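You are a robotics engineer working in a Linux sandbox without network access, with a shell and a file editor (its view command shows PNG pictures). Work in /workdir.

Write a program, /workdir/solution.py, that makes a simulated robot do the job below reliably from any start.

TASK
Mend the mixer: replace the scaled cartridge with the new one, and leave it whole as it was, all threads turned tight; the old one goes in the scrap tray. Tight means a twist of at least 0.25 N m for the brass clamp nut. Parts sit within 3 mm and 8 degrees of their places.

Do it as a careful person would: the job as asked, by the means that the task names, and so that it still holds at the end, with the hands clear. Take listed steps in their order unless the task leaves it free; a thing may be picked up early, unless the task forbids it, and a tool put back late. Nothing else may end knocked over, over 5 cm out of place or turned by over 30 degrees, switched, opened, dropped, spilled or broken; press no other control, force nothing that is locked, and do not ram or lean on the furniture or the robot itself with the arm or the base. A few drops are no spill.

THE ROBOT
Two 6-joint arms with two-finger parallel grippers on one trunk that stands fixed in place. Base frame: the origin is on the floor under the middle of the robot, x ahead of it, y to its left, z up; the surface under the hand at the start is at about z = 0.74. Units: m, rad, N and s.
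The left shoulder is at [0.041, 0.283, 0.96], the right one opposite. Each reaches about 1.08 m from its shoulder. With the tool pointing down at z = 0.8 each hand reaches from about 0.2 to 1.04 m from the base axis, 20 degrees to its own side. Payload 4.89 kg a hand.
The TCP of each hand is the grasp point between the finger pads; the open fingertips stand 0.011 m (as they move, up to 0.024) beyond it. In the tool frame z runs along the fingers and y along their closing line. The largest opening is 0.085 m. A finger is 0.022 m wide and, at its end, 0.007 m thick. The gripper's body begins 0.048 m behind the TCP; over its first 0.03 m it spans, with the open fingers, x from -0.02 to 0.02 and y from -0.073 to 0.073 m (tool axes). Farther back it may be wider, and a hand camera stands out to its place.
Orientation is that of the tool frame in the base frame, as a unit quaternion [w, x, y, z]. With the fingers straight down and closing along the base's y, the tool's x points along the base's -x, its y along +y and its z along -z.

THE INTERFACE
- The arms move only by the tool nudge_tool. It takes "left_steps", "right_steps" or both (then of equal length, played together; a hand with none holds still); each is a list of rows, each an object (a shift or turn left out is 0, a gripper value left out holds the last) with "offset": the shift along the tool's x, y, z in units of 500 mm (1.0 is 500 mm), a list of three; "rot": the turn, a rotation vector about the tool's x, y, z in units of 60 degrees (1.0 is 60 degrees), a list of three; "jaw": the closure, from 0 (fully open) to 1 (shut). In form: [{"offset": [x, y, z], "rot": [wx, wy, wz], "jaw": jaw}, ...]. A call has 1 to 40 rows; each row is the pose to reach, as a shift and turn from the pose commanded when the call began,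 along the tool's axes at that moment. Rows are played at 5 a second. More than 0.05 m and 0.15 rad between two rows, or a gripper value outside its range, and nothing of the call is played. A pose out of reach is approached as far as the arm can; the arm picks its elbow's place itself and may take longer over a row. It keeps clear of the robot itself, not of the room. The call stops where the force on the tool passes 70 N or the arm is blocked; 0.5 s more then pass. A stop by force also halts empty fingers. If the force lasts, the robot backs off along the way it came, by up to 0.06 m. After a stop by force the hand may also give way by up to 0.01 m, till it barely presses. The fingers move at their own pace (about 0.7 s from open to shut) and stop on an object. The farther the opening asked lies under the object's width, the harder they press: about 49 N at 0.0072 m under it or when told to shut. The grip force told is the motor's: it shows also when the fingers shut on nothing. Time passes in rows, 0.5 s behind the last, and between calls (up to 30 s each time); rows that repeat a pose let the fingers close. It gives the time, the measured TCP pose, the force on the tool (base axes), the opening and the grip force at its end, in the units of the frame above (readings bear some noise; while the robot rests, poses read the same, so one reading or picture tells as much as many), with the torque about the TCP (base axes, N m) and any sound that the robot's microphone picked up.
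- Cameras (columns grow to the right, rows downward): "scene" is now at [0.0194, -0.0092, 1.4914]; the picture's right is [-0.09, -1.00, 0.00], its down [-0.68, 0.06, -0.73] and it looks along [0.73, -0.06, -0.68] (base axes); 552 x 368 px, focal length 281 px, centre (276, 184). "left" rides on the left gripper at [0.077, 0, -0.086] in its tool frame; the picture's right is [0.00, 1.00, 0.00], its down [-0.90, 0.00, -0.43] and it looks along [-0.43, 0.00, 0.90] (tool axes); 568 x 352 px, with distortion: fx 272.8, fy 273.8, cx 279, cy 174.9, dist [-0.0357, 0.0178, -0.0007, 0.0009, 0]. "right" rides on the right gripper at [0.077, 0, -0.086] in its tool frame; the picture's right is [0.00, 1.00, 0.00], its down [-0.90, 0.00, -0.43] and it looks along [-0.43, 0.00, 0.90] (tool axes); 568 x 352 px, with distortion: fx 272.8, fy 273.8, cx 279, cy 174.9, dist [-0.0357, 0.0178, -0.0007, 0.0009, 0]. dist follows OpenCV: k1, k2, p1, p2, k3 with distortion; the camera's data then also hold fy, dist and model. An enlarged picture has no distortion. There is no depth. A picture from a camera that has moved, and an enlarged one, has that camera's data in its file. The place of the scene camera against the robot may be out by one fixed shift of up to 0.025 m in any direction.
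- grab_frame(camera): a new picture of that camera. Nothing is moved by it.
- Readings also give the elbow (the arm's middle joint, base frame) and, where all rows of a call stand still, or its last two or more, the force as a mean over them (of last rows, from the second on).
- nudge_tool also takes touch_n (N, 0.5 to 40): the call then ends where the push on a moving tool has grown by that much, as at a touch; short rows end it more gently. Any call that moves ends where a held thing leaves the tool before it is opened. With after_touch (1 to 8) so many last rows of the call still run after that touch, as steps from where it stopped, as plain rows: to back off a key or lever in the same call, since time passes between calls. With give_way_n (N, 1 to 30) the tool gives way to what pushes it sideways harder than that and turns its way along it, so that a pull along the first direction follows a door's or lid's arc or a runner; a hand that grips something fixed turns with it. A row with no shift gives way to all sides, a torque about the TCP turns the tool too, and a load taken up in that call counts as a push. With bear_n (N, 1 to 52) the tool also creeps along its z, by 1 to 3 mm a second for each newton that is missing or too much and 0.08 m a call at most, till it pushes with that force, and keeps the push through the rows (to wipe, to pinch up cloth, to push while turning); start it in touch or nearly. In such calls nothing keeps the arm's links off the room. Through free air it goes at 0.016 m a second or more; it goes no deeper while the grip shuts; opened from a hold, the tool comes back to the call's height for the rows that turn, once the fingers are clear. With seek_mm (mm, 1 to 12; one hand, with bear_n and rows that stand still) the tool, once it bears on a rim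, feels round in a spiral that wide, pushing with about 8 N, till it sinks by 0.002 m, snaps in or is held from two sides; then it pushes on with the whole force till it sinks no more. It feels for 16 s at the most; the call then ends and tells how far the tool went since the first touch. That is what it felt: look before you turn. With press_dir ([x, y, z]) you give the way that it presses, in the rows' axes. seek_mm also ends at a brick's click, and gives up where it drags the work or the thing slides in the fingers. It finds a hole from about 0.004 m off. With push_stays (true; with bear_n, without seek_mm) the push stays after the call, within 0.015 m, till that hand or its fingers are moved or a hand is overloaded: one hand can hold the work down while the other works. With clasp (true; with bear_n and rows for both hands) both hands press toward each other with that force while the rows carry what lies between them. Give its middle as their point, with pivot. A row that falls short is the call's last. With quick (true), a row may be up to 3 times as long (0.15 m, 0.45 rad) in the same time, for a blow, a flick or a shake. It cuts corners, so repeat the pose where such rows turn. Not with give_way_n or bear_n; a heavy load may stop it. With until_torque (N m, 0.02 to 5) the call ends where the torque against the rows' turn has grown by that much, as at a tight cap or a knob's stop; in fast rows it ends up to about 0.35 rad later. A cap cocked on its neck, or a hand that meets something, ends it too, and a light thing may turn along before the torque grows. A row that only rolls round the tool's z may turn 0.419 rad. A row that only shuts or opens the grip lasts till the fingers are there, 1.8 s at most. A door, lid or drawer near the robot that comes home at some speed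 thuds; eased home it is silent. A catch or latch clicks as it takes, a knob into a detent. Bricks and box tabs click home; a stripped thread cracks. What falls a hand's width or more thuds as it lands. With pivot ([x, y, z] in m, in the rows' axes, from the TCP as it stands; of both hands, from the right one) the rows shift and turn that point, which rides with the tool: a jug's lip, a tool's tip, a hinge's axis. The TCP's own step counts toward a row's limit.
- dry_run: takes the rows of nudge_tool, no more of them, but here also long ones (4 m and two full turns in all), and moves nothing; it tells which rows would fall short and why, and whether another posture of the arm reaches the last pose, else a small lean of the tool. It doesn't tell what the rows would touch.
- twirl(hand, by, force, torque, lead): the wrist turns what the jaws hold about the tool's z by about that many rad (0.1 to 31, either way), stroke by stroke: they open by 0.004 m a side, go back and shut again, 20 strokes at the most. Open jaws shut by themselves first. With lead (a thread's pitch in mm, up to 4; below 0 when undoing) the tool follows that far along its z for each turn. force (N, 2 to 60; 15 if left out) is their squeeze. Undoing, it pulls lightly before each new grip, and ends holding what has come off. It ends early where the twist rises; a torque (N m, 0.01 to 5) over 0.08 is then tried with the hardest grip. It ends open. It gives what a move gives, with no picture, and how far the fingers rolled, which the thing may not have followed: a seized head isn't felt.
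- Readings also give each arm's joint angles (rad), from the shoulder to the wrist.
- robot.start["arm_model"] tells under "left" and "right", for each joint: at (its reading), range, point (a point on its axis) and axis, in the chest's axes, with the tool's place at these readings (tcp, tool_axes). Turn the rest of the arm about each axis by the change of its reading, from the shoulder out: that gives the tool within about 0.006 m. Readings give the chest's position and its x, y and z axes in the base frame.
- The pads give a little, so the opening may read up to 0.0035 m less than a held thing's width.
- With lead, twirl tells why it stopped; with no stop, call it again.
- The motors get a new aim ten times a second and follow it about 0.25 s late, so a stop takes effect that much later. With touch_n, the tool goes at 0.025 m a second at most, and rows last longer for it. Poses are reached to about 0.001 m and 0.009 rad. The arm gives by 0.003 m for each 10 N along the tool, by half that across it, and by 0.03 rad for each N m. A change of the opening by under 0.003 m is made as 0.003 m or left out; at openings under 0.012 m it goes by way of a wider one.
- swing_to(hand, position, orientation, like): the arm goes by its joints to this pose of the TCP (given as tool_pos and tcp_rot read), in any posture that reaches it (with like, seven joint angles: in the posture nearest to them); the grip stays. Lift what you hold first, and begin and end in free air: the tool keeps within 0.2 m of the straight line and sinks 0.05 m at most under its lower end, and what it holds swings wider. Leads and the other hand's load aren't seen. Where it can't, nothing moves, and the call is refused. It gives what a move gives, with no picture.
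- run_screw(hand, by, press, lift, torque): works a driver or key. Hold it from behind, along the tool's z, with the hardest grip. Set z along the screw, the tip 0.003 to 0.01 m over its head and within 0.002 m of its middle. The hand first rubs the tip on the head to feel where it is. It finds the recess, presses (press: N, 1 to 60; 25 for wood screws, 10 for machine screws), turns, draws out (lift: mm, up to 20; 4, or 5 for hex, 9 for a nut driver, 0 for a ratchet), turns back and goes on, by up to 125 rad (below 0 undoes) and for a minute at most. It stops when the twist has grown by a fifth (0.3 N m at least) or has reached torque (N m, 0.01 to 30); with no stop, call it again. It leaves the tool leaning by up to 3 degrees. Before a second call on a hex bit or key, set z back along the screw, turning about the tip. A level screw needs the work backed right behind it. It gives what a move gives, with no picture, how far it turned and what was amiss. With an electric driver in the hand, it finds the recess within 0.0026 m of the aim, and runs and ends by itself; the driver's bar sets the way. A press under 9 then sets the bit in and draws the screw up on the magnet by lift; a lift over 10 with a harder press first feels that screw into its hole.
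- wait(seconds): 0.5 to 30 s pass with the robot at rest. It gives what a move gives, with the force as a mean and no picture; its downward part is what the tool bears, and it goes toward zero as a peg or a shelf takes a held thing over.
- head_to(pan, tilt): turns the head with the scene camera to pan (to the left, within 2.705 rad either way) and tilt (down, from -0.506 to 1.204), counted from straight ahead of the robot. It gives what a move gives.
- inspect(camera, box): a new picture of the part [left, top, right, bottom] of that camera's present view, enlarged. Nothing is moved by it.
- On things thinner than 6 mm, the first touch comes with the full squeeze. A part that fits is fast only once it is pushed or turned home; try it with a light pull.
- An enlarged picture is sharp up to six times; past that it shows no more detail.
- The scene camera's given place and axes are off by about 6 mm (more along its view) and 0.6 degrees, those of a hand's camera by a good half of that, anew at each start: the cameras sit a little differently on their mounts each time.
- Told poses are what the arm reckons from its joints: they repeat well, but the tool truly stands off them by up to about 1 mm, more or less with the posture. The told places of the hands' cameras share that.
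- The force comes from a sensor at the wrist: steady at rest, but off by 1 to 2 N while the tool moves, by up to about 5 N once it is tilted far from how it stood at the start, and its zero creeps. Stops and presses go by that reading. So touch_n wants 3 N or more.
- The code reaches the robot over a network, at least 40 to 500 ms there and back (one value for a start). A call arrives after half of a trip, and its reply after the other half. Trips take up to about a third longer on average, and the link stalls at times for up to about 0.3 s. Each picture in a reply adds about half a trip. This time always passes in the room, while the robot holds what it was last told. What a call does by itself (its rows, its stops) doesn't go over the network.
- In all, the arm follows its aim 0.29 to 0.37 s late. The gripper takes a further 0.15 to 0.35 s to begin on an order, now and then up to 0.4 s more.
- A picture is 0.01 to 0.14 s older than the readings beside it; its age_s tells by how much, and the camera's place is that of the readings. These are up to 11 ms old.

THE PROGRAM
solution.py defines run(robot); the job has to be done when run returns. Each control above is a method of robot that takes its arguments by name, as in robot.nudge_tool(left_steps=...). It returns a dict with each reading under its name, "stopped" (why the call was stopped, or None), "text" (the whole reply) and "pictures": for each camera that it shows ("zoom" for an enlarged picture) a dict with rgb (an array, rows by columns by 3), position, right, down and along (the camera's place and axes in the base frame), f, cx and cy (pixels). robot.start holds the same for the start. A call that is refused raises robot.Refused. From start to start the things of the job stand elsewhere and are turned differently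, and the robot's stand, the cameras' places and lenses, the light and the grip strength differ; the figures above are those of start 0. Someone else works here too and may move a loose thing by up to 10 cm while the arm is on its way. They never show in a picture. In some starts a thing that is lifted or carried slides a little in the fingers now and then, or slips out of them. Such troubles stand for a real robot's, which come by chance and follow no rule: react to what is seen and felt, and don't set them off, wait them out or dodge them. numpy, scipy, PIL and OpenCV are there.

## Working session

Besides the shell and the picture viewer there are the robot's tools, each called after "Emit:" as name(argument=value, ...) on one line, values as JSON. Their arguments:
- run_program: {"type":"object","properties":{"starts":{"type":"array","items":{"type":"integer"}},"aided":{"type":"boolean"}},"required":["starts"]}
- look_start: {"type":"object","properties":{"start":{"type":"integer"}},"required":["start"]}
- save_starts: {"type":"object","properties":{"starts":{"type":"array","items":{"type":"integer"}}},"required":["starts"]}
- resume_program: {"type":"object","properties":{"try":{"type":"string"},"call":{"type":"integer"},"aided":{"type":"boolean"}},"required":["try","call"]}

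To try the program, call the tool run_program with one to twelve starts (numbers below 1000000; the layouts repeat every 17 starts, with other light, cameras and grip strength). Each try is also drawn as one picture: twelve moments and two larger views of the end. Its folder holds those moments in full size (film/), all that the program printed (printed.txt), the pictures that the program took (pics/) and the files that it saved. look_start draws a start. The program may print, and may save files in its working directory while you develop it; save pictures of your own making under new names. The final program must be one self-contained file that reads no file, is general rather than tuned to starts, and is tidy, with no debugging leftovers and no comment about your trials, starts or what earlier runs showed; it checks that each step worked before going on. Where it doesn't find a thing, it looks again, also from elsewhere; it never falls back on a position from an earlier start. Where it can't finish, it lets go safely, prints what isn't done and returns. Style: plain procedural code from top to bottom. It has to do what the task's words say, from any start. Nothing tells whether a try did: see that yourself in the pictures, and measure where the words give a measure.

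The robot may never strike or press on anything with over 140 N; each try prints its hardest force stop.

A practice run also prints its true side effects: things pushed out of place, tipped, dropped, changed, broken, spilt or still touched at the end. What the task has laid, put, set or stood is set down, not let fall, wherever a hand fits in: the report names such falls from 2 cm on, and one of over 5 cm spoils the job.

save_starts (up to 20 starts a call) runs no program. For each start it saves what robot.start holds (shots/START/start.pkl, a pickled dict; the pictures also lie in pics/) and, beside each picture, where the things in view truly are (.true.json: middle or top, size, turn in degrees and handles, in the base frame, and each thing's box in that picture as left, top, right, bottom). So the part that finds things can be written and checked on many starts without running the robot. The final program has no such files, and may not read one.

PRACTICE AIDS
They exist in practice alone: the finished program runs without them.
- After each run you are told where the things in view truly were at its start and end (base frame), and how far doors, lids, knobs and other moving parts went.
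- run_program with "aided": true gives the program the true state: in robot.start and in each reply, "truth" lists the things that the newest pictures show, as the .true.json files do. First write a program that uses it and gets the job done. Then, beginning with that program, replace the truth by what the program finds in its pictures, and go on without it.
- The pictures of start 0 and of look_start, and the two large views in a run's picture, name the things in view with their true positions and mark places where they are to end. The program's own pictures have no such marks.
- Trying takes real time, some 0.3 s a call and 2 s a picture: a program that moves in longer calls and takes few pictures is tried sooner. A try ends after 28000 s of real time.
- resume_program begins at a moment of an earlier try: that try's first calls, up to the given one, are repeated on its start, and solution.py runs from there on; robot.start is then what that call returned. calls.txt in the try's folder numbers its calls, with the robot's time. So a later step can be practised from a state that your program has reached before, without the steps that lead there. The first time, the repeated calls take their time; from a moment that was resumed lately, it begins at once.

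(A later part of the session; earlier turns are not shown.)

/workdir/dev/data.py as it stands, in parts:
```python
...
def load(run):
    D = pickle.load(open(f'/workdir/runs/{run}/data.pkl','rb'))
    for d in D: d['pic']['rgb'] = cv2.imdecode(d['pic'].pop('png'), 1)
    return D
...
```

```bash
cd /workdir; f=runs/023_start48/printed.txt; n=$(grep -n "INJECT old" $f | tail -1| cut -d: -f1); tail -n +$((n-1)) $f | grep "old cart\|close_on\|let_go" | cut -c1-215 | head -34; echo; f=runs/023_start45/printed.txt; n=$(grep -n "INJECT dome" $f | tail -1| cut -d: -f1); tail -n +$((n-1)) $f | cut -c1-215 | grep -vE "try_travel|travel<rest|travel<approach" | head -44
```

```text
     INJECT old cartridge far=False pitch=0.02
Trying again: the old cartridge slipped out of the fingers
     fit#68 study<search<locate<scrap_old_cartridge old cartridge n=3 1s s=0.31 p=[0.9084 0.2357 0.7505] c=[0.9101 0.2165 0.759 ] yaw=-69.7 lean=66.3 TRUE [0.813, -0.051, 0.854] z0=0.815 yaw=-1 tilt=59
     fit#71 study<search<locate<scrap_old_cartridge old cartridge n=3 2s s=0.47 p=[ 0.793  -0.0315  0.8333] c=[ 0.8057 -0.0438  0.8447] yaw=-18.4 lean=57.1 TRUE [0.813, -0.051, 0.854] z0=0.815 yaw=-1 tilt=59
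     fit#74 study<search<locate<scrap_old_cartridge old cartridge n=3 1s s=0.33 p=[ 0.7729 -0.0654  0.7532] c=[ 0.7866 -0.0789  0.7616] yaw=-18.9 lean=66.4 TRUE [0.813, -0.051, 0.854] z0=0.815 yaw=-1 tilt=59
     fit#77 study<search<locate<scrap_old_cartridge old cartridge n=3 2s s=0.45 p=[0.751  0.0191 0.7481] c=[0.7719 0.0187 0.7496] yaw=2.3 lean=86.1 TRUE [0.813, -0.051, 0.854] z0=0.815 yaw=-1 tilt=59
     fit#81 study<search<locate<scrap_old_cartridge old cartridge n=3 1s s=0.20 p=[ 0.8221 -0.1401  0.7544] c=[ 0.8066 -0.1261  0.755 ] yaw=139.2 lean=88.3 TRUE [0.813, -0.051, 0.854] z0=0.815 yaw=-1 tilt=59
     fit#84 study<search<locate<scrap_old_cartridge old cartridge n=3 1s s=0.30 p=[0.8623 0.2313 0.7507] c=[0.8634 0.211  0.7559] yaw=-71.9 lean=75.6 TRUE [0.813, -0.051, 0.854] z0=0.815 yaw=-1 tilt=59
     fit#90 study<search<locate<scrap_old_cartridge old cartridge n=3 1s s=0.18 p=[ 0.3696 -0.148   0.7406] c=[ 0.37   -0.1464  0.7615] yaw=77.0 lean=4.7 TRUE [0.813, -0.051, 0.854] z0=0.815 yaw=-1 tilt=59
     fit#94 study<search<locate<scrap_old_cartridge old cartridge n=3 1s s=0.27 p=[0.8615 0.2302 0.7466] c=[0.8635 0.2109 0.7545] yaw=-59.6 lean=67.9 TRUE [0.813, -0.051, 0.854] z0=0.815 yaw=-1 tilt=59
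     fit#98 study<search<locate<scrap_old_cartridge old cartridge n=3 1s s=0.21 p=[ 0.943  -0.703   0.7554] c=[ 0.964  -0.7027  0.7562] yaw=3.0 lean=87.7 TRUE [0.813, -0.051, 0.854] z0=0.815 yaw=-1 tilt=59
     fit#101 study<search<locate<scrap_old_cartridge old cartridge n=3 1s s=0.20 p=[ 0.7415 -0.6855  0.7589] c=[ 0.743  -0.7063  0.761 ] yaw=-81.8 lean=84.2 TRUE [0.813, -0.051, 0.854] z0=0.815 yaw=-1 tilt=59
     fit#105 study<search<locate<scrap_old_cartridge old cartridge n=3 1s s=0.26 p=[0.3729 0.4363 0.7473] c=[0.3726 0.4153 0.7467] yaw=-91.6 lean=91.6 TRUE [0.813, -0.051, 0.854] z0=0.815 yaw=-1 tilt=59
     fit#108 study<search<locate<scrap_old_cartridge old cartridge n=3 1s s=0.06 p=[0.6093 0.098  0.7559] c=[0.6237 0.0839 0.7619] yaw=-32.4 lean=73.6 TRUE [0.813, -0.051, 0.854] z0=0.815 yaw=-1 tilt=59
     fit#112 study<search<locate<scrap_old_cartridge old cartridge n=3 1s s=0.23 p=[ 0.3731 -0.3012  0.7419] c=[ 0.3731 -0.3222  0.741 ] yaw=-92.4 lean=92.6 TRUE [0.813, -0.051, 0.854] z0=0.815 yaw=-1 tilt=59
     fit#113 confirm<approach<get_hold<fetch old cartridge n=1 0s s=0.35 p=[ 0.7899 -0.0338  0.833 ] c=[ 0.8031 -0.0456  0.8443] yaw=6.6 lean=57.3 TRUE [0.813, -0.051, 0.854] z0=0.815 yaw=-1 tilt=59
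     fit#117 study<search<locate<fetch old cartridge n=3 2s s=0.58 p=[ 0.7915 -0.0351  0.8343] c=[ 0.8063 -0.0451  0.8454] yaw=-15.3 lean=58.3 TRUE [0.813, -0.051, 0.854] z0=0.815 yaw=-1 tilt=59
     fit#118 confirm<approach<get_hold<fetch old cartridge n=1 0s s=0.50 p=[ 0.7871 -0.0355  0.8323] c=[ 0.8021 -0.0456  0.8429] yaw=-0.1 lean=59.6 TRUE [0.813, -0.051, 0.854] z0=0.815 yaw=-1 tilt=59
     fit#119 confirm<approach<get_hold<fetch old cartridge n=1 0s s=0.60 p=[ 0.7874 -0.036   0.8319] c=[ 0.8028 -0.0463  0.8419] yaw=-3.4 lean=61.6 TRUE [0.813, -0.051, 0.854] z0=0.815 yaw=-1 tilt=59
#489 [694] close_on<get_hold<fetch l [ 0.821  -0.0578  0.8553] y-34.3 t-0.1 F[1.4, 0.3, 1.6] Tz-0.06 w0.035  
Trying again: the old cartridge can't be put in the tray as it is held
     fit#121 measure_grasp<set_down<put_aside<locate old cartridge n=1 0s s=0.36 p=[ 0.5702 -0.0736  0.7868] c=[ 0.5871 -0.0699  0.7987] yaw=32.7 lean=55.5 TRUE [0.595, -0.068, 0.812] z0=0.774 yaw=45 tilt=60
#500 [715] let_go<set_down<put_aside l [ 0.5992 -0.0573  0.7701] y23.3 t-4.8 F[-0.9, -0.3, -0.1] Tz-0.02 w0.0547  
     fit#122 confirm<set_down<put_aside<locate old cartridge n=1 0s s=0.27 p=[ 0.5733 -0.0869  0.7474] c=[ 0.5903 -0.08    0.7576] yaw=39.8 lean=61.1 TRUE [0.601, -0.075, 0.756] z0=0.733 yaw=-159 tilt=91
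     fit#125 study<search<locate<fetch old cartridge n=3 1s s=0.65 p=[ 0.5681 -0.0841  0.7564] c=[ 0.5881 -0.0777  0.7563] yaw=17.7 lean=90.3 TRUE [0.601, -0.075, 0.756] z0=0.733 yaw=-159 tilt=91
     fit#126 confirm<approach<get_hold<fetch old cartridge n=1 0s s=0.43 p=[ 0.568  -0.0878  0.7536] c=[ 0.5881 -0.0817  0.7531] yaw=16.9 lean=91.4 TRUE [0.601, -0.075, 0.756] z0=0.733 yaw=-159 tilt=91
#520 [744] close_on<get_hold<fetch l [ 0.5907 -0.0819  0.7641] y18.1 t-0.0 F[-0.2, -0.6, 0.4] Tz0.0 w0.0369  
     fit#127 measure_grasp<set_down<get_hold<fetch old cartridge n=1 0s s=0.48 p=[ 0.5671 -0.0762  0.7885] c=[ 0.5875 -0.071   0.788 ] yaw=14.0 lean=91.3 TRUE [0.597, -0.066, 0.796] z0=0.771 yaw=-169 tilt=88
#526 [753] let_go<set_down<get_hold l [ 0.586  -0.0683  0.7645] y14.4 t1.6 F[-0.8, -0.4, 0.2] Tz-0.01 w0.0574  
     fit#128 confirm<set_down<get_hold<fetch old cartridge n=1 0s s=0.51 p=[ 0.5664 -0.0734  0.7496] c=[ 0.5868 -0.0684  0.7496] yaw=13.8 lean=89.8 TRUE [0.598, -0.064, 0.756] z0=0.733 yaw=-163 tilt=91
     fit#129 confirm<approach<get_hold<fetch old cartridge n=1 0s s=0.50 p=[ 0.5661 -0.0738  0.7494] c=[ 0.5865 -0.0687  0.7495] yaw=14.1 lean=89.8 TRUE [0.598, -0.064, 0.756] z0=0.733 yaw=-163 tilt=91
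#532 [762] close_on<get_hold<fetch l [ 0.5901 -0.068   0.7642] y13.8 t0.0 F[-0.3, -0.4, 2.6] Tz-0.01 w0.0372  
     fit#130 measure_grasp<set_down<get_hold<fetch old cartridge n=1 0s s=0.49 p=[ 0.5642 -0.0762  0.7908] c=[ 0.5846 -0.0713  0.791 ] yaw=13.8 lean=89.4 TRUE [0.596, -0.066, 0.799] z0=0.775 yaw=-165 tilt=91
#538 [771] let_go<set_down<get_hold l [ 0.5873 -0.0681  0.7643] y12.9 t0.0 F[-0.5, 0.3, 0.4] Tz0.01 w0.0578  

#88 [124] nudge<pull_off<take_off r [ 0.7498 -0.0902  0.8519] y-0.3 t0.2 F[-0.3, -0.3, 0.5] Tz0.01 w0.0583  heard: pop
     INJECT dome cover far=False pitch=-0.13
#89 [129] move<take_off<get_hold r [ 0.7498 -0.09    0.8975] y-0.2 t-7.0 F[-0.4, 0.1, 0.1] Tz0.02 w0.085  
#90 [130] move<take_off<get_hold r [ 0.7508 -0.0899  0.9074] y-0.2 t-7.0 F[-0.8, -0.3, 0.6] Tz-0.01 w0.085  
#91 [133] note_slip<play<move r [ 0.7513 -0.09    0.9097] y-0.1 t-7.1 F[3.3, 2.2, 3.7] Tz0.06 w0.0461  
#92 [135] note_slip<play<move r [ 0.7513 -0.0899  0.9098] y-0.1 t-7.1 F[0.2, -0.2, 0.3] Tz0.01 w0.0662  
Trying again: the dome cover slipped out of the fingers
#93 [136] move<back_off r [ 0.7506 -0.0907  0.926 ] y-0.1 t-7.1 F[0.1, -0.4, -0.1] Tz0.0 w0.0662  
     fit#25 study<search<locate<strip new cartridge n=3 1s s=0.72 p=[ 0.6963 -0.2784  0.7387] c=[ 0.6964 -0.2783  0.7597] yaw=49.4 lean=0.3 TRUE [0.696, -0.276, 0.773] z0=0.74 yaw=-41 tilt=0
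     fit#28 study<search<locate<strip lever n=3 2s s=0.69 p=[0.6251 0.0451 0.7642] c=[0.6209 0.0117 0.7482] yaw=-98.7 lean=175.0 TRUE [0.621, 0.012, 0.754] z0=0.731 yaw=-98 tilt=175
#111 [164] move<travel<look_on_mixer r [ 0.7209 -0.0903  0.904 ] y-0.2 t25.5 F[-0.9, -0.1, -1.6] Tz0.0 w0.0853  
#112 [166] move<travel<look_on_mixer r [ 0.7218 -0.0904  0.9039] y0.2 t25.5 F[-0.6, -0.3, -1.0] Tz0.02 w0.0853  
     fit#29 look_on_mixer<look_on_mixer<search<locate dome cover n=1 0s s=0.28 p=[ 0.7498 -0.09    0.8189] c=[ 0.7498 -0.0902  0.8399] yaw=-0.1 lean=0.3 TRUE [0.736, -0.09, 0.867] z0=0.834 yaw=0 tilt=33
     ONMIXER dome cover (np.float64(0.46), np.float64(-0.1)) true -90.0 ['pop', 'pop']
#114 [168] move<travel<grip_on_mixer r [ 0.7508 -0.0899  0.8901] y-0.1 t0.3 F[-0.6, -0.4, 0.5] Tz0.03 w0.0853  
#115 [169] move<travel<grip_on_mixer r [ 0.749  -0.0896  0.8756] y-0.1 t-0.2 F[-0.2, 0.1, 0.2] Tz0.02 w0.0853  
#116 [171] move<reach_round<grip_on_mixer r [ 0.7506 -0.0908  0.8503] y-0.1 t0.2 F[-0.4, 0.0, 1.1] Tz0.04 w0.0853  the force on the tool changed by as much as was asked 
Trying again: the fingers met something on their way to the dome cover
#117 [174] move<back_off r [ 0.7496 -0.0906  0.9279] y-0.1 t0.2 F[-0.2, -0.2, -0.2] Tz0.02 w0.0853  
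     fit#33 study<search<locate<strip dome cover n=3 2s s=0.31 p=[ 0.7153 -0.0409  0.7698] c=[ 0.7167 -0.0619  0.7703] yaw=-86.3 lean=88.8 TRUE [0.736, -0.09, 0.867] z0=0.834 yaw=0 tilt=33
     fit#36 study<search<locate<strip dome cover n=3 2s s=0.67 p=[ 0.7469 -0.0891  0.8473] c=[ 0.7358 -0.0893  0.8651] yaw=0.3 lean=32.2 TRUE [0.736, -0.09, 0.867] z0=0.834 yaw=0 tilt=33
     fit#37 confirm<approach<get_hold<strip dome cover n=1 0s s=0.68 p=[ 0.7474 -0.0905  0.8478] c=[ 0.7359 -0.0903  0.8654] yaw=-2.0 lean=33.0 TRUE [0.736, -0.09, 0.867] z0=0.834 yaw=0 tilt=33
#139 [206] move<reach_round<approach r [ 0.7343 -0.0902  0.868 ] y1.1 t0.2 F[-0.4, -0.3, -0.1] Tz0.02 w0.0853  
#140 [208] close_on<get_hold<strip r [ 0.7343 -0.0903  0.8684] y1.0 t0.2 F[-0.4, -0.2, -0.1] Tz0.03 w0.0583  
#141 [210] move<travel<set_down r [ 0.7344 -0.0902  0.9299] y1.0 t0.2 F[-0.3, 0.2, -0.6] Tz0.02 w0.0583  
#142 [214] move<travel<set_down r [ 0.7402 -0.3901  0.9295] y-6.9 t-33.1 F[-1.0, 0.2, 1.3] Tz0.04 w0.0331  the held thing left the tool heard: thud
#143 [215] note_slip<play<move r [ 0.7402 -0.39    0.9294] y-6.9 t-33.1 F[-0.7, 0.5, 1.1] Tz0.06 w0.0  
Trying again: the dome cover slipped out of the fingers
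#144 [216] move<back_off r [ 0.7402 -0.39    0.9294] y-6.9 t-33.1 F[-0.7, 0.2, 1.1] Tz0.04 w0.0  
     fit#40 study<search<locate<strip new cartridge n=3 1s s=0.73 p=[ 0.6955 -0.278   0.7383] c=[ 0.6956 -0.2779  0.7592] yaw=48.2 lean=0.4 TRUE [0.696, -0.276, 0.773] z0=0.74 yaw=-41 tilt=0
     fit#43 study<search<locate<strip lever n=3 2s s=0.72 p=[0.6253 0.0446 0.7643] c=[0.621  0.0113 0.7482] yaw=-96.4 lean=176.0 TRUE [0.621, 0.012, 0.754] z0=0.731 yaw=-98 tilt=175
     fit#49 study<search<locate<strip dome cover n=3 1s s=0.23 p=[ 0.857  -0.781   0.7673] c=[ 0.8572 -0.7601  0.7658] yaw=89.6 lean=94.2 TRUE [1.182, -0.282, 0.768] z0=0.73 yaw=-50 tilt=90
     fit#53 study<search<locate<strip dome cover n=3 1s s=0.26 p=[ 0.3236 -0.2359  0.7646] c=[ 0.3244 -0.2149  0.766 ] yaw=88.0 lean=86.2 TRUE [1.182, -0.282, 0.768] z0=0.73 yaw=-50 tilt=90
     fit#56 study<search<locate<strip dome cover n=3 1s s=0.18 p=[ 0.378  -0.1912  0.7706] c=[ 0.3576 -0.1913  0.766 ] yaw=-179.8 lean=102.8 TRUE [1.182, -0.282, 0.768] z0=0.73 yaw=-50 tilt=90
     fit#60 study<search<locate<strip dome cover n=3 1s s=0.21 p=[ 0.6295 -0.7837  0.7658] c=[ 0.6295 -0.7628  0.7682] yaw=89.8 lean=83.3 TRUE [1.182, -0.282, 0.768] z0=0.73 yaw=-50 tilt=90
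     fit#65 study<search<locate<strip dome cover n=3 1s s=0.19 p=[0.3024 0.0034 0.7706] c=[0.3233 0.0036 0.769 ] yaw=0.5 lean=94.4 TRUE [1.182, -0.282, 0.768] z0=0.73 yaw=-50 tilt=90
     fit#69 study<search<locate<strip dome cover n=3 1s s=0.23 p=[0.9662 0.1926 0.7711] c=[0.9559 0.2108 0.7725] yaw=119.5 lean=86.2 TRUE [1.182, -0.282, 0.768] z0=0.73 yaw=-50 tilt=90
     fit#72 study<search<locate<strip dome cover n=3 1s s=0.29 p=[0.7249 0.2204 0.7487] c=[0.7245 0.2299 0.7674] yaw=90.4 lean=26.8 TRUE [1.182, -0.282, 0.768] z0=0.73 yaw=-50 tilt=90
     fit#76 study<search<locate<strip dome cover n=3 1s s=0.15 p=[0.3179 0.2385 0.756 ] c=[0.3187 0.2175 0.7574] yaw=-87.6 lean=86.0 TRUE [1.182, -0.282, 0.768] z0=0.73 yaw=-50 tilt=90
     fit#82 study<search<locate<strip dome cover n=3 1s s=0.29 p=[ 0.6878 -0.7763  0.7734] c=[ 0.6881 -0.7554  0.7715] yaw=89.1 lean=95.1 TRUE [1.182, -0.282, 0.768] z0=0.73 yaw=-50 tilt=90
     fit#85 study<search<locate<strip dome cover n=3 1s s=0.27 p=[ 0.9066 -0.7375  0.762 ] c=[ 0.9065 -0.7584  0.7638] yaw=-90.3 lean=85.2 TRUE [1.182, -0.282, 0.768] z0=0.73 yaw=-50 tilt=90
     fit#89 study<search<locate<strip dome cover n=3 1s s=0.27 p=[ 0.2958 -0.1386  0.7648] c=[ 0.3167 -0.1373  0.7655] yaw=3.6 lean=87.9 TRUE [1.182, -0.282, 0.768] z0=0.73 yaw=-50 tilt=90
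     fit#93 study<search<locate<strip dome cover n=3 1s s=0.13 p=[ 0.3245 -0.3232  0.7666] c=[ 0.3042 -0.3281  0.7686] yaw=-166.5 lean=84.7 TRUE [1.182, -0.282, 0.768] z0=0.73 yaw=-50 tilt=90
     fit#96 study<search<locate<strip dome cover n=3 1s s=0.18 p=[ 0.3034 -0.3823  0.7946] c=[ 0.3092 -0.3825  0.7744] yaw=-0.4 lean=164.1 TRUE [1.182, -0.282, 0.768] z0=0.73 yaw=-50 tilt=90
```

```bash
cd /workdir; f=runs/023_start44/printed.txt; grep -nE "Trying|Done|Stopped|hardest press" $f | cut -c1-120 | awk -F: '{k=$2; if ($0 ~ /hardest/) {if (!h) print; h=1} else print}' | head -30; n=$(grep -n "INJECT lever" $f | tail -1| cut -d: -f1); tail -n +$((n-1)) $f | cut -c1-215 | grep -vE "try_travel|travel<rest|travel<approach" | head -50 | grep -v "new cartridge n"
```

```text
22:Done: find the mixer
46:Trying again: the lever shifted in the fingers
51:Trying again: the lever slipped out of the fingers
249:#318 [495] move<travel<try_travel l [0.7966 0.4655 0.9421] y90.7 t-4.4 F[0.8, 1.9, -0.3] Tz-0.02 w0.0852  the arm wa
250:#319 [497] move<travel<try_travel l [0.7478 0.5512 0.8885] y100.1 t17.2 F[-0.6, 0.8, 0.6] Tz-0.04 w0.0852  hardest p
253:#324 [504] move<travel<try_travel l [0.82   0.563  0.8884] y100.7 t17.2 F[-1.0, 1.0, 0.3] Tz-0.06 w0.0852  the arm w
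278:#354 [552] move<reach_round<approach r [ 0.7806 -0.0634  0.8797] y43.7 t0.1 F[0.2, -0.2, 0.0] Tz0.01 w0.0813  hardes
279:#355 [554] close_on<get_hold<strip r [ 0.778  -0.0694  0.8819] y43.7 t-1.3 F[-13.2, -16.3, 6.5] Tz-0.03 w0.0  heard:
280:#356 [557] close_on<get_hold<strip r [ 0.7775 -0.0704  0.8819] y43.8 t-1.4 F[0.6, 0.0, -0.3] Tz0.0 w0.0813  heard: s
281:Trying again: the fingers missed the lever
288:#365 [570] move<travel<try_travel r [ 0.7388 -0.089   1.0041] y-56.5 t-6.3 F[0.0, -0.1, -0.3] Tz0.01 w0.0852  hardes
289:#367 [572] move<travel<try_travel r [ 0.7711 -0.0665  1.0045] y-56.5 t-5.6 F[0.4, -0.1, -0.2] Tz0.02 w0.0852  hardes
290:#368 [573] move<travel<try_travel r [ 0.7708 -0.0668  1.0041] y-56.5 t-5.5 F[-0.2, -0.2, -0.1] Tz0.0 w0.0852  hardes
296:#376 [586] move<travel<try_travel r [ 0.8379 -0.0801  0.9136] y-60.3 t-5.5 F[-0.1, 0.0, -0.1] Tz0.01 w0.0852  hardes
303:#385 [599] move<travel<try_travel r [ 0.7725 -0.0132  0.9137] y-52.9 t-5.9 F[-0.3, 0.0, -0.2] Tz-0.01 w0.0852  harde
304:#386 [600] move<travel<try_travel r [ 0.7724 -0.013   0.9152] y-52.9 t-5.9 F[-0.2, -0.2, -0.2] Tz0.0 w0.0852  hardes
331:#420 [658] move<travel<try_travel r [ 0.3952 -0.1402  0.8978] y-51.5 t-5.7 F[0.5, -0.3, -0.2] Tz0.02 w0.0852  hardes
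332:#422 [660] move<travel<try_travel r [ 0.4577 -0.0909  0.8976] y-52.0 t-5.8 F[0.2, -0.3, -0.4] Tz0.02 w0.0852  hardes
333:#423 [661] move<travel<try_travel r [ 0.4577 -0.0908  0.8978] y-51.5 t-5.3 F[-0.1, -0.2, -0.3] Tz0.01 w0.0852  harde
334:#425 [663] move<travel<try_travel r [ 0.4268 -0.1149  0.8968] y-51.5 t-6.2 F[0.3, -0.2, -0.3] Tz0.02 w0.0852  hardes
337:#428 [668] move<travel<try_travel r [ 0.384  -0.1046  0.8983] y-46.4 t-5.4 F[0.5, -0.3, -0.4] Tz0.02 w0.0852  hardes
338:#429 [669] move<travel<try_travel r [ 0.3842 -0.1045  0.8983] y-46.3 t-6.2 F[0.9, -0.3, -0.4] Tz0.03 w0.0852  hardes
339:#431 [671] move<travel<try_travel r [ 0.4424 -0.0496  0.8985] y-46.4 t-6.1 F[0.0, -0.2, -0.1] Tz0.01 w0.0852  hardes
346:#440 [686] move<travel<try_travel r [ 0.8545 -0.4697  0.9772] y-88.9 t-5.4 F[0.2, 0.6, -0.2] Tz-0.01 w0.0852  hardes
348:#443 [689] move<travel<try_travel r [ 0.8513 -0.4693  0.99  ] y-88.9 t-6.2 F[0.5, 0.3, -0.4] Tz-0.01 w0.0852  hardes
349:#444 [692] move<travel<try_travel r [ 0.936  -0.6585  0.9912] y-42.3 t17.3 F[0.4, 0.3, -0.1] Tz-0.05 w0.0852  hardes
350:#445 [693] move<travel<try_travel r [ 0.9378 -0.657   0.8901] y-41.4 t17.3 F[0.6, -0.2, 0.5] Tz-0.04 w0.0852  hardes
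352:#448 [697] move<travel<try_travel r [ 0.8845 -0.717   0.8897] y-41.3 t17.4 F[1.0, -0.1, 0.2] Tz-0.05 w0.0852  hardes
353:#450 [699] move<travel<try_travel r [ 0.9647 -0.6266  0.8895] y-41.5 t17.2 F[0.4, -0.3, 0.4] Tz-0.03 w0.0852  hardes
354:#451 [700] move<travel<try_travel r [ 0.9649 -0.6277  0.8909] y-41.5 t17.2 F[0.4, -0.1, 0.0] Tz-0.03 w0.0852  hardes
#52 [74] nudge<pull_off<take_off r [ 0.7998 -0.0403  0.8931] y0.5 t-0.0 F[0.2, 0.3, -0.5] Tz0.01 w0.0459  heard: pop
     INJECT lever far=False pitch=-0.29
#53 [79] move<take_off<get_hold r [ 0.7993 -0.0402  0.9159] y0.4 t-16.4 F[-0.1, 0.1, 0.0] Tz0.02 w0.0849  
#54 [80] move<take_off<get_hold r [ 0.8001 -0.0411  0.9213] y0.4 t-16.3 F[-0.2, -0.1, -0.2] Tz-0.01 w0.0849  right hand out of reach, approached as far as the arm can: row 2 (row 2: joint 3 at its end (1 is at the s
#55 [83] note_slip<play<move r [ 0.8    -0.0407  0.9215] y0.3 t-16.3 F[-0.5, 0.0, -0.1] Tz0.0 w0.0435  
Trying again: the lever shifted in the fingers
#56 [84] move<back_off r [ 0.8    -0.0407  0.9215] y0.3 t-16.3 F[-0.3, -0.2, -0.1] Tz-0.01 w0.0435  
#57 [85] move<travel<set_down r [ 0.7994 -0.0415  0.9307] y0.3 t-16.0 F[-0.7, -0.4, -1.3] Tz-0.01 w0.0435  right hand out of reach, approached as far as the arm can: row 1 (row 1: joint 3 at its end (1 is at the sho
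#58 [87] move<travel<set_down r [ 0.761  -0.1093  0.9339] y2.5 t-10.1 F[0.0, 0.1, -0.2] Tz0.01 w0.0  the held thing left the tool 
#59 [88] note_slip<play<move r [ 0.7613 -0.109   0.9338] y2.5 t-10.2 F[0.0, 0.1, 0.0] Tz0.01 w0.0  
Trying again: the lever slipped out of the fingers
#60 [89] move<back_off r [ 0.7613 -0.109   0.9338] y2.5 t-10.2 F[0.0, 0.0, -0.3] Tz0.0 w0.0  
     fit#21 study<search<locate<strip lever n=3 5s s=0.36 p=[ 0.8078 -0.0385  0.8525] c=[ 0.7747 -0.0416  0.8357] yaw=7.4 lean=56.3 TRUE [0.94, -0.256, 0.793] z0=0.731 yaw=1 tilt=115
     fit#24 study<search<locate<strip lever n=3 4s s=0.36 p=[ 0.7773 -0.093   0.7646] c=[ 0.8031 -0.071   0.7493] yaw=37.9 lean=172.8 TRUE [0.94, -0.256, 0.793] z0=0.731 yaw=1 tilt=115
     fit#27 study<search<locate<strip lever n=3 5s s=0.31 p=[0.8105 0.0075 0.7853] c=[ 0.7783 -0.0111  0.7824] yaw=57.4 lean=84.7 TRUE [0.94, -0.256, 0.793] z0=0.731 yaw=1 tilt=115
     fit#33 study<search<locate<strip lever n=3 2s s=0.33 p=[0.9639 0.0588 0.7629] c=[0.9491 0.0252 0.7569] yaw=-69.7 lean=102.7 TRUE [0.94, -0.256, 0.793] z0=0.731 yaw=1 tilt=115
     fit#36 study<search<locate<strip lever n=3 3s s=0.33 p=[0.7225 0.1154 0.7575] c=[0.7323 0.1512 0.7549] yaw=-171.3 lean=90.4 TRUE [0.94, -0.256, 0.793] z0=0.731 yaw=1 tilt=115
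     fit#41 study<search<locate<strip lever n=3 2s s=0.30 p=[ 0.6971 -0.7348  0.7582] c=[ 0.7283 -0.7533  0.7498] yaw=111.0 lean=83.0 TRUE [0.94, -0.256, 0.793] z0=0.731 yaw=1 tilt=115
     fit#45 study<search<locate<strip lever n=3 2s s=0.28 p=[ 0.7261 -0.7259  0.765 ] c=[ 0.7574 -0.7078  0.756 ] yaw=-78.1 lean=92.9 TRUE [0.94, -0.256, 0.793] z0=0.731 yaw=1 tilt=115
     fit#49 study<search<locate<strip lever n=3 2s s=0.29 p=[0.9608 0.0646 0.7654] c=[0.9958 0.0528 0.7697] yaw=-19.5 lean=143.4 TRUE [0.94, -0.256, 0.793] z0=0.731 yaw=1 tilt=115
     fit#54 study<search<locate<strip lever n=3 2s s=0.27 p=[ 0.3676 -0.0873  0.7697] c=[ 0.3821 -0.054   0.7616] yaw=168.8 lean=93.8 TRUE [0.94, -0.256, 0.793] z0=0.731 yaw=1 tilt=115
     fit#57 study<search<locate<strip lever n=3 2s s=0.37 p=[ 0.8117 -0.2861  0.7415] c=[ 0.8433 -0.2877  0.7612] yaw=-180.0 lean=5.4 TRUE [0.94, -0.256, 0.793] z0=0.731 yaw=1 tilt=115
     fit#60 study<search<locate<strip lever n=3 4s s=0.43 p=[ 0.8023 -0.0504  0.857 ] c=[ 0.7664 -0.0527  0.8663] yaw=-0.0 lean=19.8 TRUE [0.94, -0.256, 0.793] z0=0.731 yaw=1 tilt=115
     fit#63 study<search<locate<strip lever n=3 4s s=0.42 p=[ 0.7869 -0.0983  0.7918] c=[ 0.8035 -0.0694  0.7752] yaw=57.8 lean=174.6 TRUE [0.94, -0.256, 0.793] z0=0.731 yaw=1 tilt=115
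     fit#66 study<search<locate<strip lever n=3 5s s=0.37 p=[0.8248 0.0063 0.756 ] c=[0.7949 0.0283 0.755 ] yaw=-60.6 lean=87.8 TRUE [0.94, -0.256, 0.793] z0=0.731 yaw=1 tilt=115
     fit#71 study<search<locate<strip lever n=3 3s s=0.25 p=[ 0.374  -0.1693  0.7605] c=[ 0.3559 -0.1374  0.7541] yaw=-15.3 lean=86.5 TRUE [0.94, -0.256, 0.793] z0=0.731 yaw=1 tilt=115
     fit#76 study<search<locate<strip lever n=3 3s s=0.24 p=[0.3683 0.0477 0.7694] c=[0.3827 0.0141 0.7621] yaw=-156.3 lean=95.6 TRUE [0.94, -0.256, 0.793] z0=0.731 yaw=1 tilt=115
     fit#79 study<search<locate<strip lever n=3 2s s=0.26 p=[ 0.364  -0.0481  0.7609] c=[ 0.3819 -0.0804  0.7562] yaw=-173.8 lean=90.9 TRUE [0.94, -0.256, 0.793] z0=0.731 yaw=1 tilt=115
     fit#82 study<search<locate<strip lever n=3 3s s=0.25 p=[ 0.3659 -0.0138  0.7633] c=[ 0.3836 -0.0455  0.755 ] yaw=-153.7 lean=95.7 TRUE [0.94, -0.256, 0.793] z0=0.731 yaw=1 tilt=115
     fit#86 study<search<locate<strip lever n=3 2s s=0.27 p=[ 0.9183 -0.725   0.7569] c=[ 0.9514 -0.7099  0.749 ] yaw=-92.5 lean=90.6 TRUE [0.94, -0.256, 0.793] z0=0.731 yaw=1 tilt=115
     fit#90 study<search<locate<strip lever n=3 2s s=0.31 p=[ 0.3712 -0.4419  0.7665] c=[ 0.3454 -0.4186  0.7533] yaw=138.5 lean=171.4 TRUE [0.94, -0.256, 0.793] z0=0.731 yaw=1 tilt=115
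     fit#93 study<search<locate<strip lever n=3 2s s=0.28 p=[ 0.372  -0.2123  0.7674] c=[ 0.3424 -0.195   0.7529] yaw=149.5 lean=173.6 TRUE [0.94, -0.256, 0.793] z0=0.731 yaw=1 tilt=115
     fit#96 study<search<locate<strip lever n=3 2s s=0.33 p=[ 0.6954 -0.7239  0.7658] c=[ 0.7264 -0.7066  0.7547] yaw=-89.4 lean=90.7 TRUE [0.94, -0.256, 0.793] z0=0.731 yaw=1 tilt=115
     fit#100 study<search<locate<strip lever n=3 2s s=0.24 p=[0.7471 0.5868 0.7621] c=[0.7797 0.6042 0.7571] yaw=-94.9 lean=89.4 TRUE [0.94, -0.256, 0.793] z0=0.731 yaw=1 tilt=115
     fit#104 study<search<locate<strip lever n=3 2s s=0.20 p=[0.3756 0.2465 0.7619] c=[0.3443 0.2654 0.7552] yaw=-95.2 lean=90.8 TRUE [0.94, -0.256, 0.793] z0=0.731 yaw=1 tilt=115
     fit#107 study<search<locate<strip lever n=3 2s s=0.14 p=[0.3701 0.4391 0.7605] c=[0.3829 0.4717 0.7479] yaw=133.6 lean=107.1 TRUE [0.94, -0.256, 0.793] z0=0.731 yaw=1 tilt=115
     fit#108 confirm<approach<get_hold<strip lever n=1 0s s=0.42 p=[ 0.7881 -0.0561  0.8563] c=[ 0.7522 -0.0583  0.8657] yaw=-0.1 lean=19.7 TRUE [0.94, -0.256, 0.793] z0=0.731 yaw=1 tilt=115
     fit#109 confirm<approach<get_hold<strip lever n=1 0s s=0.42 p=[ 0.7864 -0.0578  0.8557] c=[ 0.7502 -0.0599  0.8642] yaw=-0.1 lean=20.9 TRUE [0.94, -0.256, 0.793] z0=0.731 yaw=1 tilt=115
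#354 [552] move<reach_round<approach r [ 0.7806 -0.0634  0.8797] y43.7 t0.1 F[0.2, -0.2, 0.0] Tz0.01 w0.0813  hardest press of base, trunk or arm so far: 40 N | stops so far: 3
#355 [554] close_on<get_hold<strip r [ 0.778  -0.0694  0.8819] y43.7 t-1.3 F[-13.2, -16.3, 6.5] Tz-0.03 w0.0  heard: pop | hardest press of base, trunk or arm so far: 40 N | stops so far: 3
#356 [557] close_on<get_hold<strip r [ 0.7775 -0.0704  0.8819] y43.8 t-1.4 F[0.6, 0.0, -0.3] Tz0.0 w0.0813  heard: snap | hardest press of base, trunk or arm so far: 40 N | stops so far: 3
Trying again: the fingers missed the lever
#357 [559] move<back_off r [ 0.7798 -0.0639  0.9286] y43.8 t-0.2 F[0.4, -0.3, -0.5] Tz0.0 w0.0813  hardest press of base, trunk or arm so far: 40 N | stops so far: 3
     fit#113 study<search<locate<strip lever n=3 4s s=0.44 p=[ 0.8023 -0.0441  0.8572] c=[ 0.7656 -0.0384  0.856 ] yaw=-9.6 lean=38.3 TRUE [0.94, -0.256, 0.793] z0=0.731 yaw=1 tilt=115
     fit#116 study<search<locate<strip lever n=3 4s s=0.37 p=[ 0.7724 -0.0922  0.7625] c=[ 0.8059 -0.0918  0.7464] yaw=2.8 lean=174.4 TRUE [0.94, -0.256, 0.793] z0=0.731 yaw=1 tilt=115
     fit#119 study<search<locate<strip lever n=3 4s s=0.39 p=[0.7715 0.0242 0.7615] c=[0.8045 0.026  0.7443] yaw=4.1 lean=177.6 TRUE [0.94, -0.256, 0.793] z0=0.731 yaw=1 tilt=115
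     fit#124 study<search<locate<strip lever n=3 3s s=0.36 p=[0.9562 0.0526 0.7642] c=[0.9544 0.0181 0.7504] yaw=-90.8 lean=170.7 TRUE [0.94, -0.256, 0.793] z0=0.731 yaw=1 tilt=115
     fit#127 study<search<locate<strip lever n=3 3s s=0.40 p=[0.6757 0.1902 0.7632] c=[0.6619 0.1558 0.7591] yaw=-12.7 lean=92.2 TRUE [0.94, -0.256, 0.793] z0=0.731 yaw=1 tilt=115
     fit#131 study<search<locate<strip lever n=3 2s s=0.24 p=[ 0.3696 -0.1428  0.7696] c=[ 0.377  -0.1793  0.7681] yaw=-78.3 lean=151.9 TRUE [0.94, -0.256, 0.793] z0=0.731 yaw=1 tilt=115
```

View /workdir/runs/023_start44/film.png

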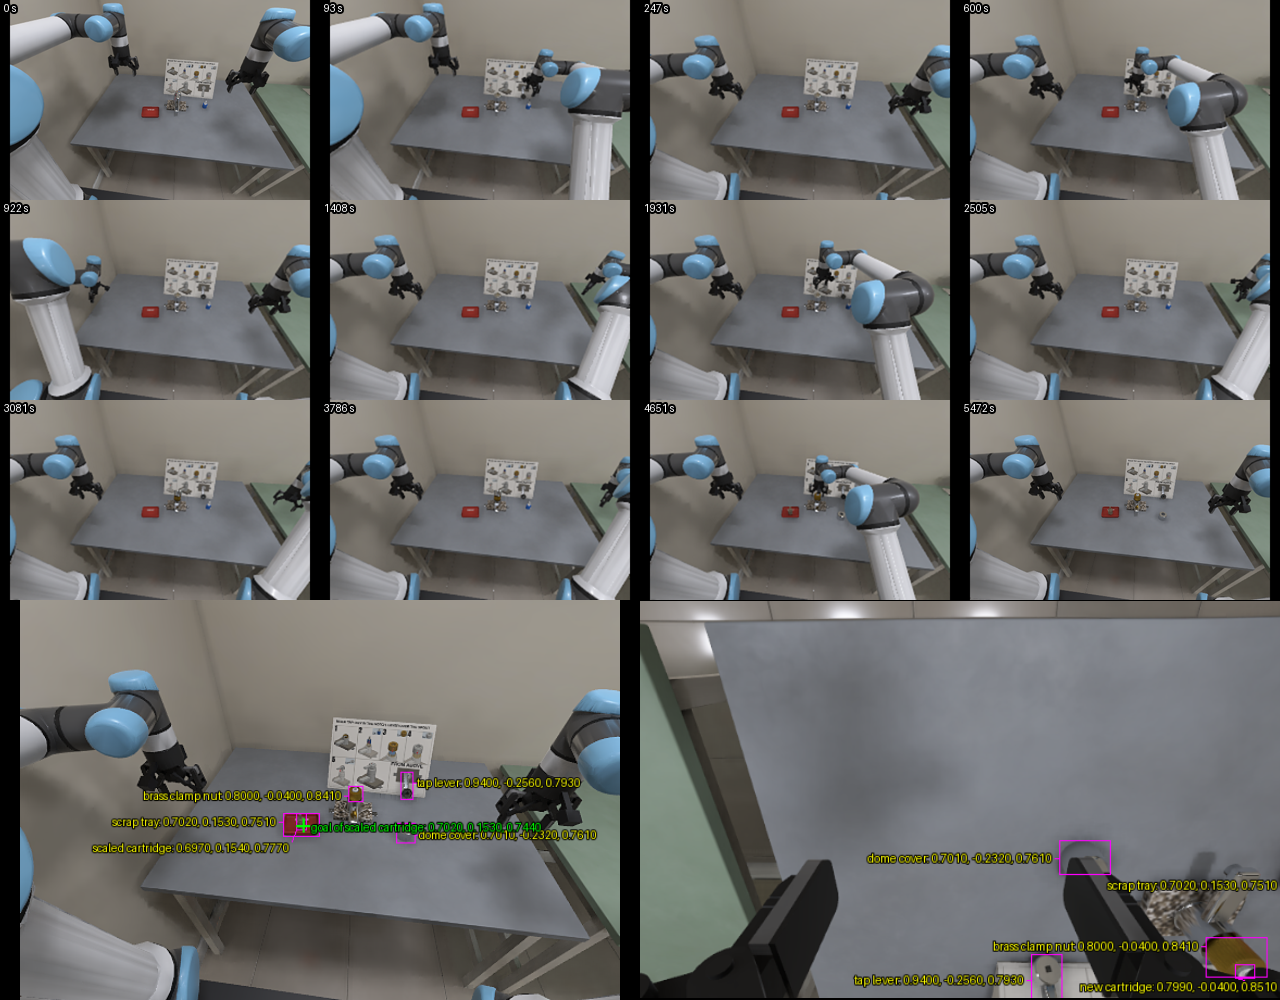

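```bash
cd /workdir; grep -h "the arm wa" runs/02*/printed.txt | cut -c1-260 | head -12; grep -c "the arm wa" runs/02*/printed.txt | grep -v ":0"; f=runs/023_start40/printed.txt; n=$(grep -n "INJECT new" $f | tail -1| cut -d: -f1); tail -n +$((n-1)) $f | grep "new cart\|close_on\|let_go" | cut -c1-215 | head -24
```

```text
#317 [493] move<travel<try_travel l [0.8039 0.4698 0.9465] y89.9 t-5.9 F[-0.1, 0.3, 0.5] Tz0.02 w0.0852  the arm was blocked the left forearm leant on something, up to 17 N | stops so far: 1
#318 [495] move<travel<try_travel l [0.7966 0.4655 0.9421] y90.7 t-4.4 F[0.8, 1.9, -0.3] Tz-0.02 w0.0852  the arm was blocked the left forearm leant on something, up to 41 N | hardest press of base, trunk or arm so far: 40 N | stops so far: 2
#324 [504] move<travel<try_travel l [0.82   0.563  0.8884] y100.7 t17.2 F[-1.0, 1.0, 0.3] Tz-0.06 w0.0852  the arm was blocked the left forearm leant on something, up to 26 N | hardest press of base, trunk or arm so far: 40 N | stops so far: 3
#578 [915] move<travel<try_travel l [0.8046 0.47   0.9467] y89.4 t-5.9 F[0.7, 0.6, 0.6] Tz-0.01 w0.0852  the arm was blocked the left forearm leant on something, up to 17 N | hardest press of base, trunk or arm so far: 40 N | stops so far: 4
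#579 [917] move<travel<try_travel l [0.7967 0.4677 0.9417] y90.5 t-3.8 F[0.2, 1.1, -0.2] Tz-0.01 w0.0852  the arm was blocked (forearm on something outside) the left forearm leant on something, up to 58 N | hardest press of base, trunk or arm so far: 44 N | st
#588 [930] move<travel<rest l [0.8225 0.5631 0.8892] y98.8 t17.0 F[-0.1, 1.0, -0.4] Tz-0.02 w0.0852  the arm was blocked the left forearm leant on something, up to 38 N | hardest press of base, trunk or arm so far: 44 N | stops so far: 6
#1148 [1824] move<travel<try_travel l [0.8038 0.4696 0.9459] y89.7 t-6.0 F[1.0, 1.2, 0.7] Tz-0.01 w0.0852  the arm was blocked (forearm on something outside) the left forearm leant on something, up to 51 N | hardest press of base, trunk or arm so far: 44 N | s
#1149 [1826] move<travel<try_travel l [0.798  0.4634 0.9427] y90.3 t-4.8 F[1.6, 0.7, 0.6] Tz-0.02 w0.0852  the arm was blocked (forearm on something outside) the left forearm leant on something, up to 42 N | hardest press of base, trunk or arm so far: 44 N | s
#1156 [1834] move<travel<try_travel l [0.8113 0.5627 0.8896] y100.6 t17.0 F[0.5, 0.7, 0.6] Tz0.02 w0.0852  the arm was blocked the left forearm leant on something, up to 63 N | hardest press of base, trunk or arm so far: 44 N | stops so far: 9
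#1157 [1835] move<travel<try_travel l [0.7943 0.5631 0.8876] y100.7 t16.9 F[2.0, 1.0, -0.7] Tz0.06 w0.0852  the arm was blocked the left forearm leant on something, up to 21 N | hardest press of base, trunk or arm so far: 44 N | stops so far: 10
#1440 [2279] move<travel<try_travel l [0.8049 0.4706 0.9459] y89.6 t-5.7 F[1.7, 0.3, 1.4] Tz-0.02 w0.0852  the arm was blocked (forearm on something outside) the left forearm leant on something, up to 31 N | hardest press of base, trunk or arm so far: 44 N | s
#1441 [2280] move<travel<try_travel l [0.7996 0.4761 0.9436] y90.2 t-4.5 F[2.1, 0.9, 0.6] Tz-0.02 w0.0852  the arm was blocked (forearm on something outside) the left forearm leant on something, up to 37 N | hardest press of base, trunk or arm so far: 44 N | s
runs/023_start44/printed.txt:23
     fit#76 measure_grasp<offer<offer<push_on new cartridge n=1 0s s=0.63 p=[0.8506 0.0082 0.8796] c=[0.8508 0.0084 0.9006] yaw=0.2 lean=0.8 TRUE [0.849, 0.01, 0.913] z0=0.88 yaw=1 tilt=0
     INJECT new cartridge far=False pitch=-0.11
Trying again: the new cartridge slipped out of the fingers
     fit#89 study<search<locate<fetch new cartridge n=3 1s s=0.32 p=[0.8425 0.0982 0.7553] c=[0.8629 0.0932 0.7567] yaw=-10.2 lean=86.3 TRUE [0.86, 0.114, 0.777] z0=0.739 yaw=88 tilt=29
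     fit#92 study<search<locate<fetch new cartridge n=3 2s s=0.44 p=[0.8446 0.0036 0.824 ] c=[ 0.8445 -0.0056  0.8428] yaw=5.4 lean=26.0 TRUE [0.86, 0.114, 0.777] z0=0.739 yaw=88 tilt=29
     fit#95 study<search<locate<fetch new cartridge n=3 1s s=0.40 p=[ 0.866  -0.0673  0.7518] c=[ 0.8662 -0.0475  0.7589] yaw=109.3 lean=70.2 TRUE [0.86, 0.114, 0.777] z0=0.739 yaw=88 tilt=29
     fit#98 study<search<locate<fetch new cartridge n=3 1s s=0.33 p=[0.8561 0.0306 0.7789] c=[0.8622 0.0505 0.7764] yaw=66.0 lean=96.9 TRUE [0.86, 0.114, 0.777] z0=0.739 yaw=88 tilt=29
     fit#110 study<search<locate<fetch new cartridge n=3 1s s=0.40 p=[0.8561 0.1174 0.7409] c=[0.8563 0.118  0.7619] yaw=28.2 lean=1.7 TRUE [0.86, 0.114, 0.777] z0=0.739 yaw=88 tilt=29
     fit#113 study<search<locate<fetch new cartridge n=3 2s s=0.51 p=[0.858  0.0085 0.816 ] c=[0.8491 0.0186 0.8321] yaw=-8.6 lean=39.9 TRUE [0.86, 0.114, 0.777] z0=0.739 yaw=88 tilt=29
     fit#116 study<search<locate<fetch new cartridge n=3 1s s=0.34 p=[ 0.8063 -0.039   0.7568] c=[ 0.8273 -0.0393  0.7562] yaw=-1.9 lean=91.8 TRUE [0.86, 0.114, 0.777] z0=0.739 yaw=88 tilt=29
     fit#119 study<search<locate<fetch new cartridge n=3 1s s=0.40 p=[0.8124 0.0725 0.7825] c=[0.8334 0.0728 0.7825] yaw=0.8 lean=90.1 TRUE [0.86, 0.114, 0.777] z0=0.739 yaw=88 tilt=29
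     fit#128 confirm<approach<get_hold<fetch new cartridge n=1 0s s=0.15 p=[0.8633 0.1098 0.7406] c=[0.8635 0.1107 0.7616] yaw=28.8 lean=2.4 TRUE [0.86, 0.114, 0.777] z0=0.739 yaw=88 tilt=29
     fit#128 confirm<approach<get_hold<fetch new cartridge n=1 0s s=0.13 p=[0.8641 0.1107 0.74  ] c=[0.8641 0.1107 0.761 ] yaw=26.1 lean=0.0 TRUE [0.86, 0.114, 0.777] z0=0.739 yaw=88 tilt=29
     fit#131 study<search<locate<fetch new cartridge n=3 1s s=0.30 p=[0.8494 0.0951 0.7615] c=[0.8652 0.1087 0.7588] yaw=31.7 lean=97.4 TRUE [0.86, 0.114, 0.777] z0=0.739 yaw=88 tilt=29
     fit#135 study<search<locate<fetch new cartridge n=3 2s s=0.44 p=[0.8524 0.0141 0.8168] c=[0.8451 0.0071 0.8353] yaw=8.7 lean=28.7 TRUE [0.86, 0.114, 0.777] z0=0.739 yaw=88 tilt=29
     fit#138 study<search<locate<fetch new cartridge n=3 1s s=0.36 p=[ 0.8022 -0.03    0.7604] c=[ 0.8231 -0.0307  0.7587] yaw=-7.1 lean=94.7 TRUE [0.86, 0.114, 0.777] z0=0.739 yaw=88 tilt=29
     fit#141 study<search<locate<fetch new cartridge n=3 1s s=0.36 p=[0.8739 0.0406 0.7546] c=[0.8746 0.0616 0.7547] yaw=88.3 lean=89.7 TRUE [0.86, 0.114, 0.777] z0=0.739 yaw=88 tilt=29
     fit#152 study<search<locate<fetch new cartridge n=3 1s s=0.33 p=[0.8498 0.0908 0.7633] c=[0.8636 0.1065 0.7608] yaw=42.1 lean=97.0 TRUE [0.86, 0.114, 0.777] z0=0.739 yaw=88 tilt=29
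     fit#156 study<search<locate<fetch new cartridge n=3 2s s=0.45 p=[0.8467 0.008  0.8294] c=[ 0.8454 -0.006   0.8451] yaw=3.6 lean=41.9 TRUE [0.86, 0.114, 0.777] z0=0.739 yaw=88 tilt=29
     fit#159 study<search<locate<fetch new cartridge n=3 1s s=0.38 p=[ 0.8666 -0.0669  0.751 ] c=[ 0.8663 -0.0474  0.7586] yaw=110.6 lean=68.8 TRUE [0.86, 0.114, 0.777] z0=0.739 yaw=88 tilt=29
     fit#162 study<search<locate<fetch new cartridge n=3 1s s=0.34 p=[0.8606 0.0778 0.7685] c=[0.8605 0.0959 0.7791] yaw=120.9 lean=59.7 TRUE [0.86, 0.114, 0.777] z0=0.739 yaw=88 tilt=29
     fit#167 study<search<locate<fetch new cartridge n=3 1s s=0.34 p=[0.8627 0.1056 0.7447] c=[0.8619 0.109  0.7654] yaw=39.7 lean=9.6 TRUE [0.86, 0.114, 0.777] z0=0.739 yaw=88 tilt=29
     fit#176 study<search<locate<fetch new cartridge n=3 1s s=0.41 p=[0.8594 0.1158 0.7405] c=[0.8578 0.1169 0.7614] yaw=84.6 lean=5.2 TRUE [0.86, 0.114, 0.777] z0=0.739 yaw=88 tilt=29
     fit#180 study<search<locate<fetch new cartridge n=3 2s s=0.49 p=[0.8468 0.0068 0.8235] c=[0.8467 0.0202 0.8397] yaw=4.6 lean=39.7 TRUE [0.86, 0.114, 0.777] z0=0.739 yaw=88 tilt=29
```

```bash
cd /workdir; python - <<'E'
import glob, json
import numpy as np
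names={}
for f in sorted(glob.glob('shots/*/pics/*scene.true.json'))[:20]:
    d=json.load(open(f))
    L=d if isinstance(d,list) else d.get('things',d)
    print(f.split('/')[1], [(o['name'], o.get('centre', o.get('top')), o.get('size')) for o in L if o['name'] in ('leaflet',) or 'table' in o['name'] or 'bench' in o['name']])
E
ls shots/0/pics; python - <<'E'
import glob
from PIL import Image
fs=[f'/workdir/shots/{i}/pics/'+sorted(x for x in __import__('os').listdir(f'/workdir/shots/{i}/pics') if x.endswith('scene.png'))[0] for i in range(12)]
W=Image.new('RGB',(4*414,3*276))
for i,f in enumerate(fs): W.paste(Image.open(f).resize((414,276)),(i%4*414,i//4*276))
W.save('/workdir/pics/m.png')
E
```

```text
0 []
1 []
10 []
11 []
12 []
13 []
14 []
15 []
16 []
2 []
3 []
4 []
5 []
6 []
7 []
8 []
9 []
000_left.json
000_left.png
000_left.true.json
000_right.json
000_right.png
000_right.true.json
000_scene.json
000_scene.png
000_scene.true.json
```

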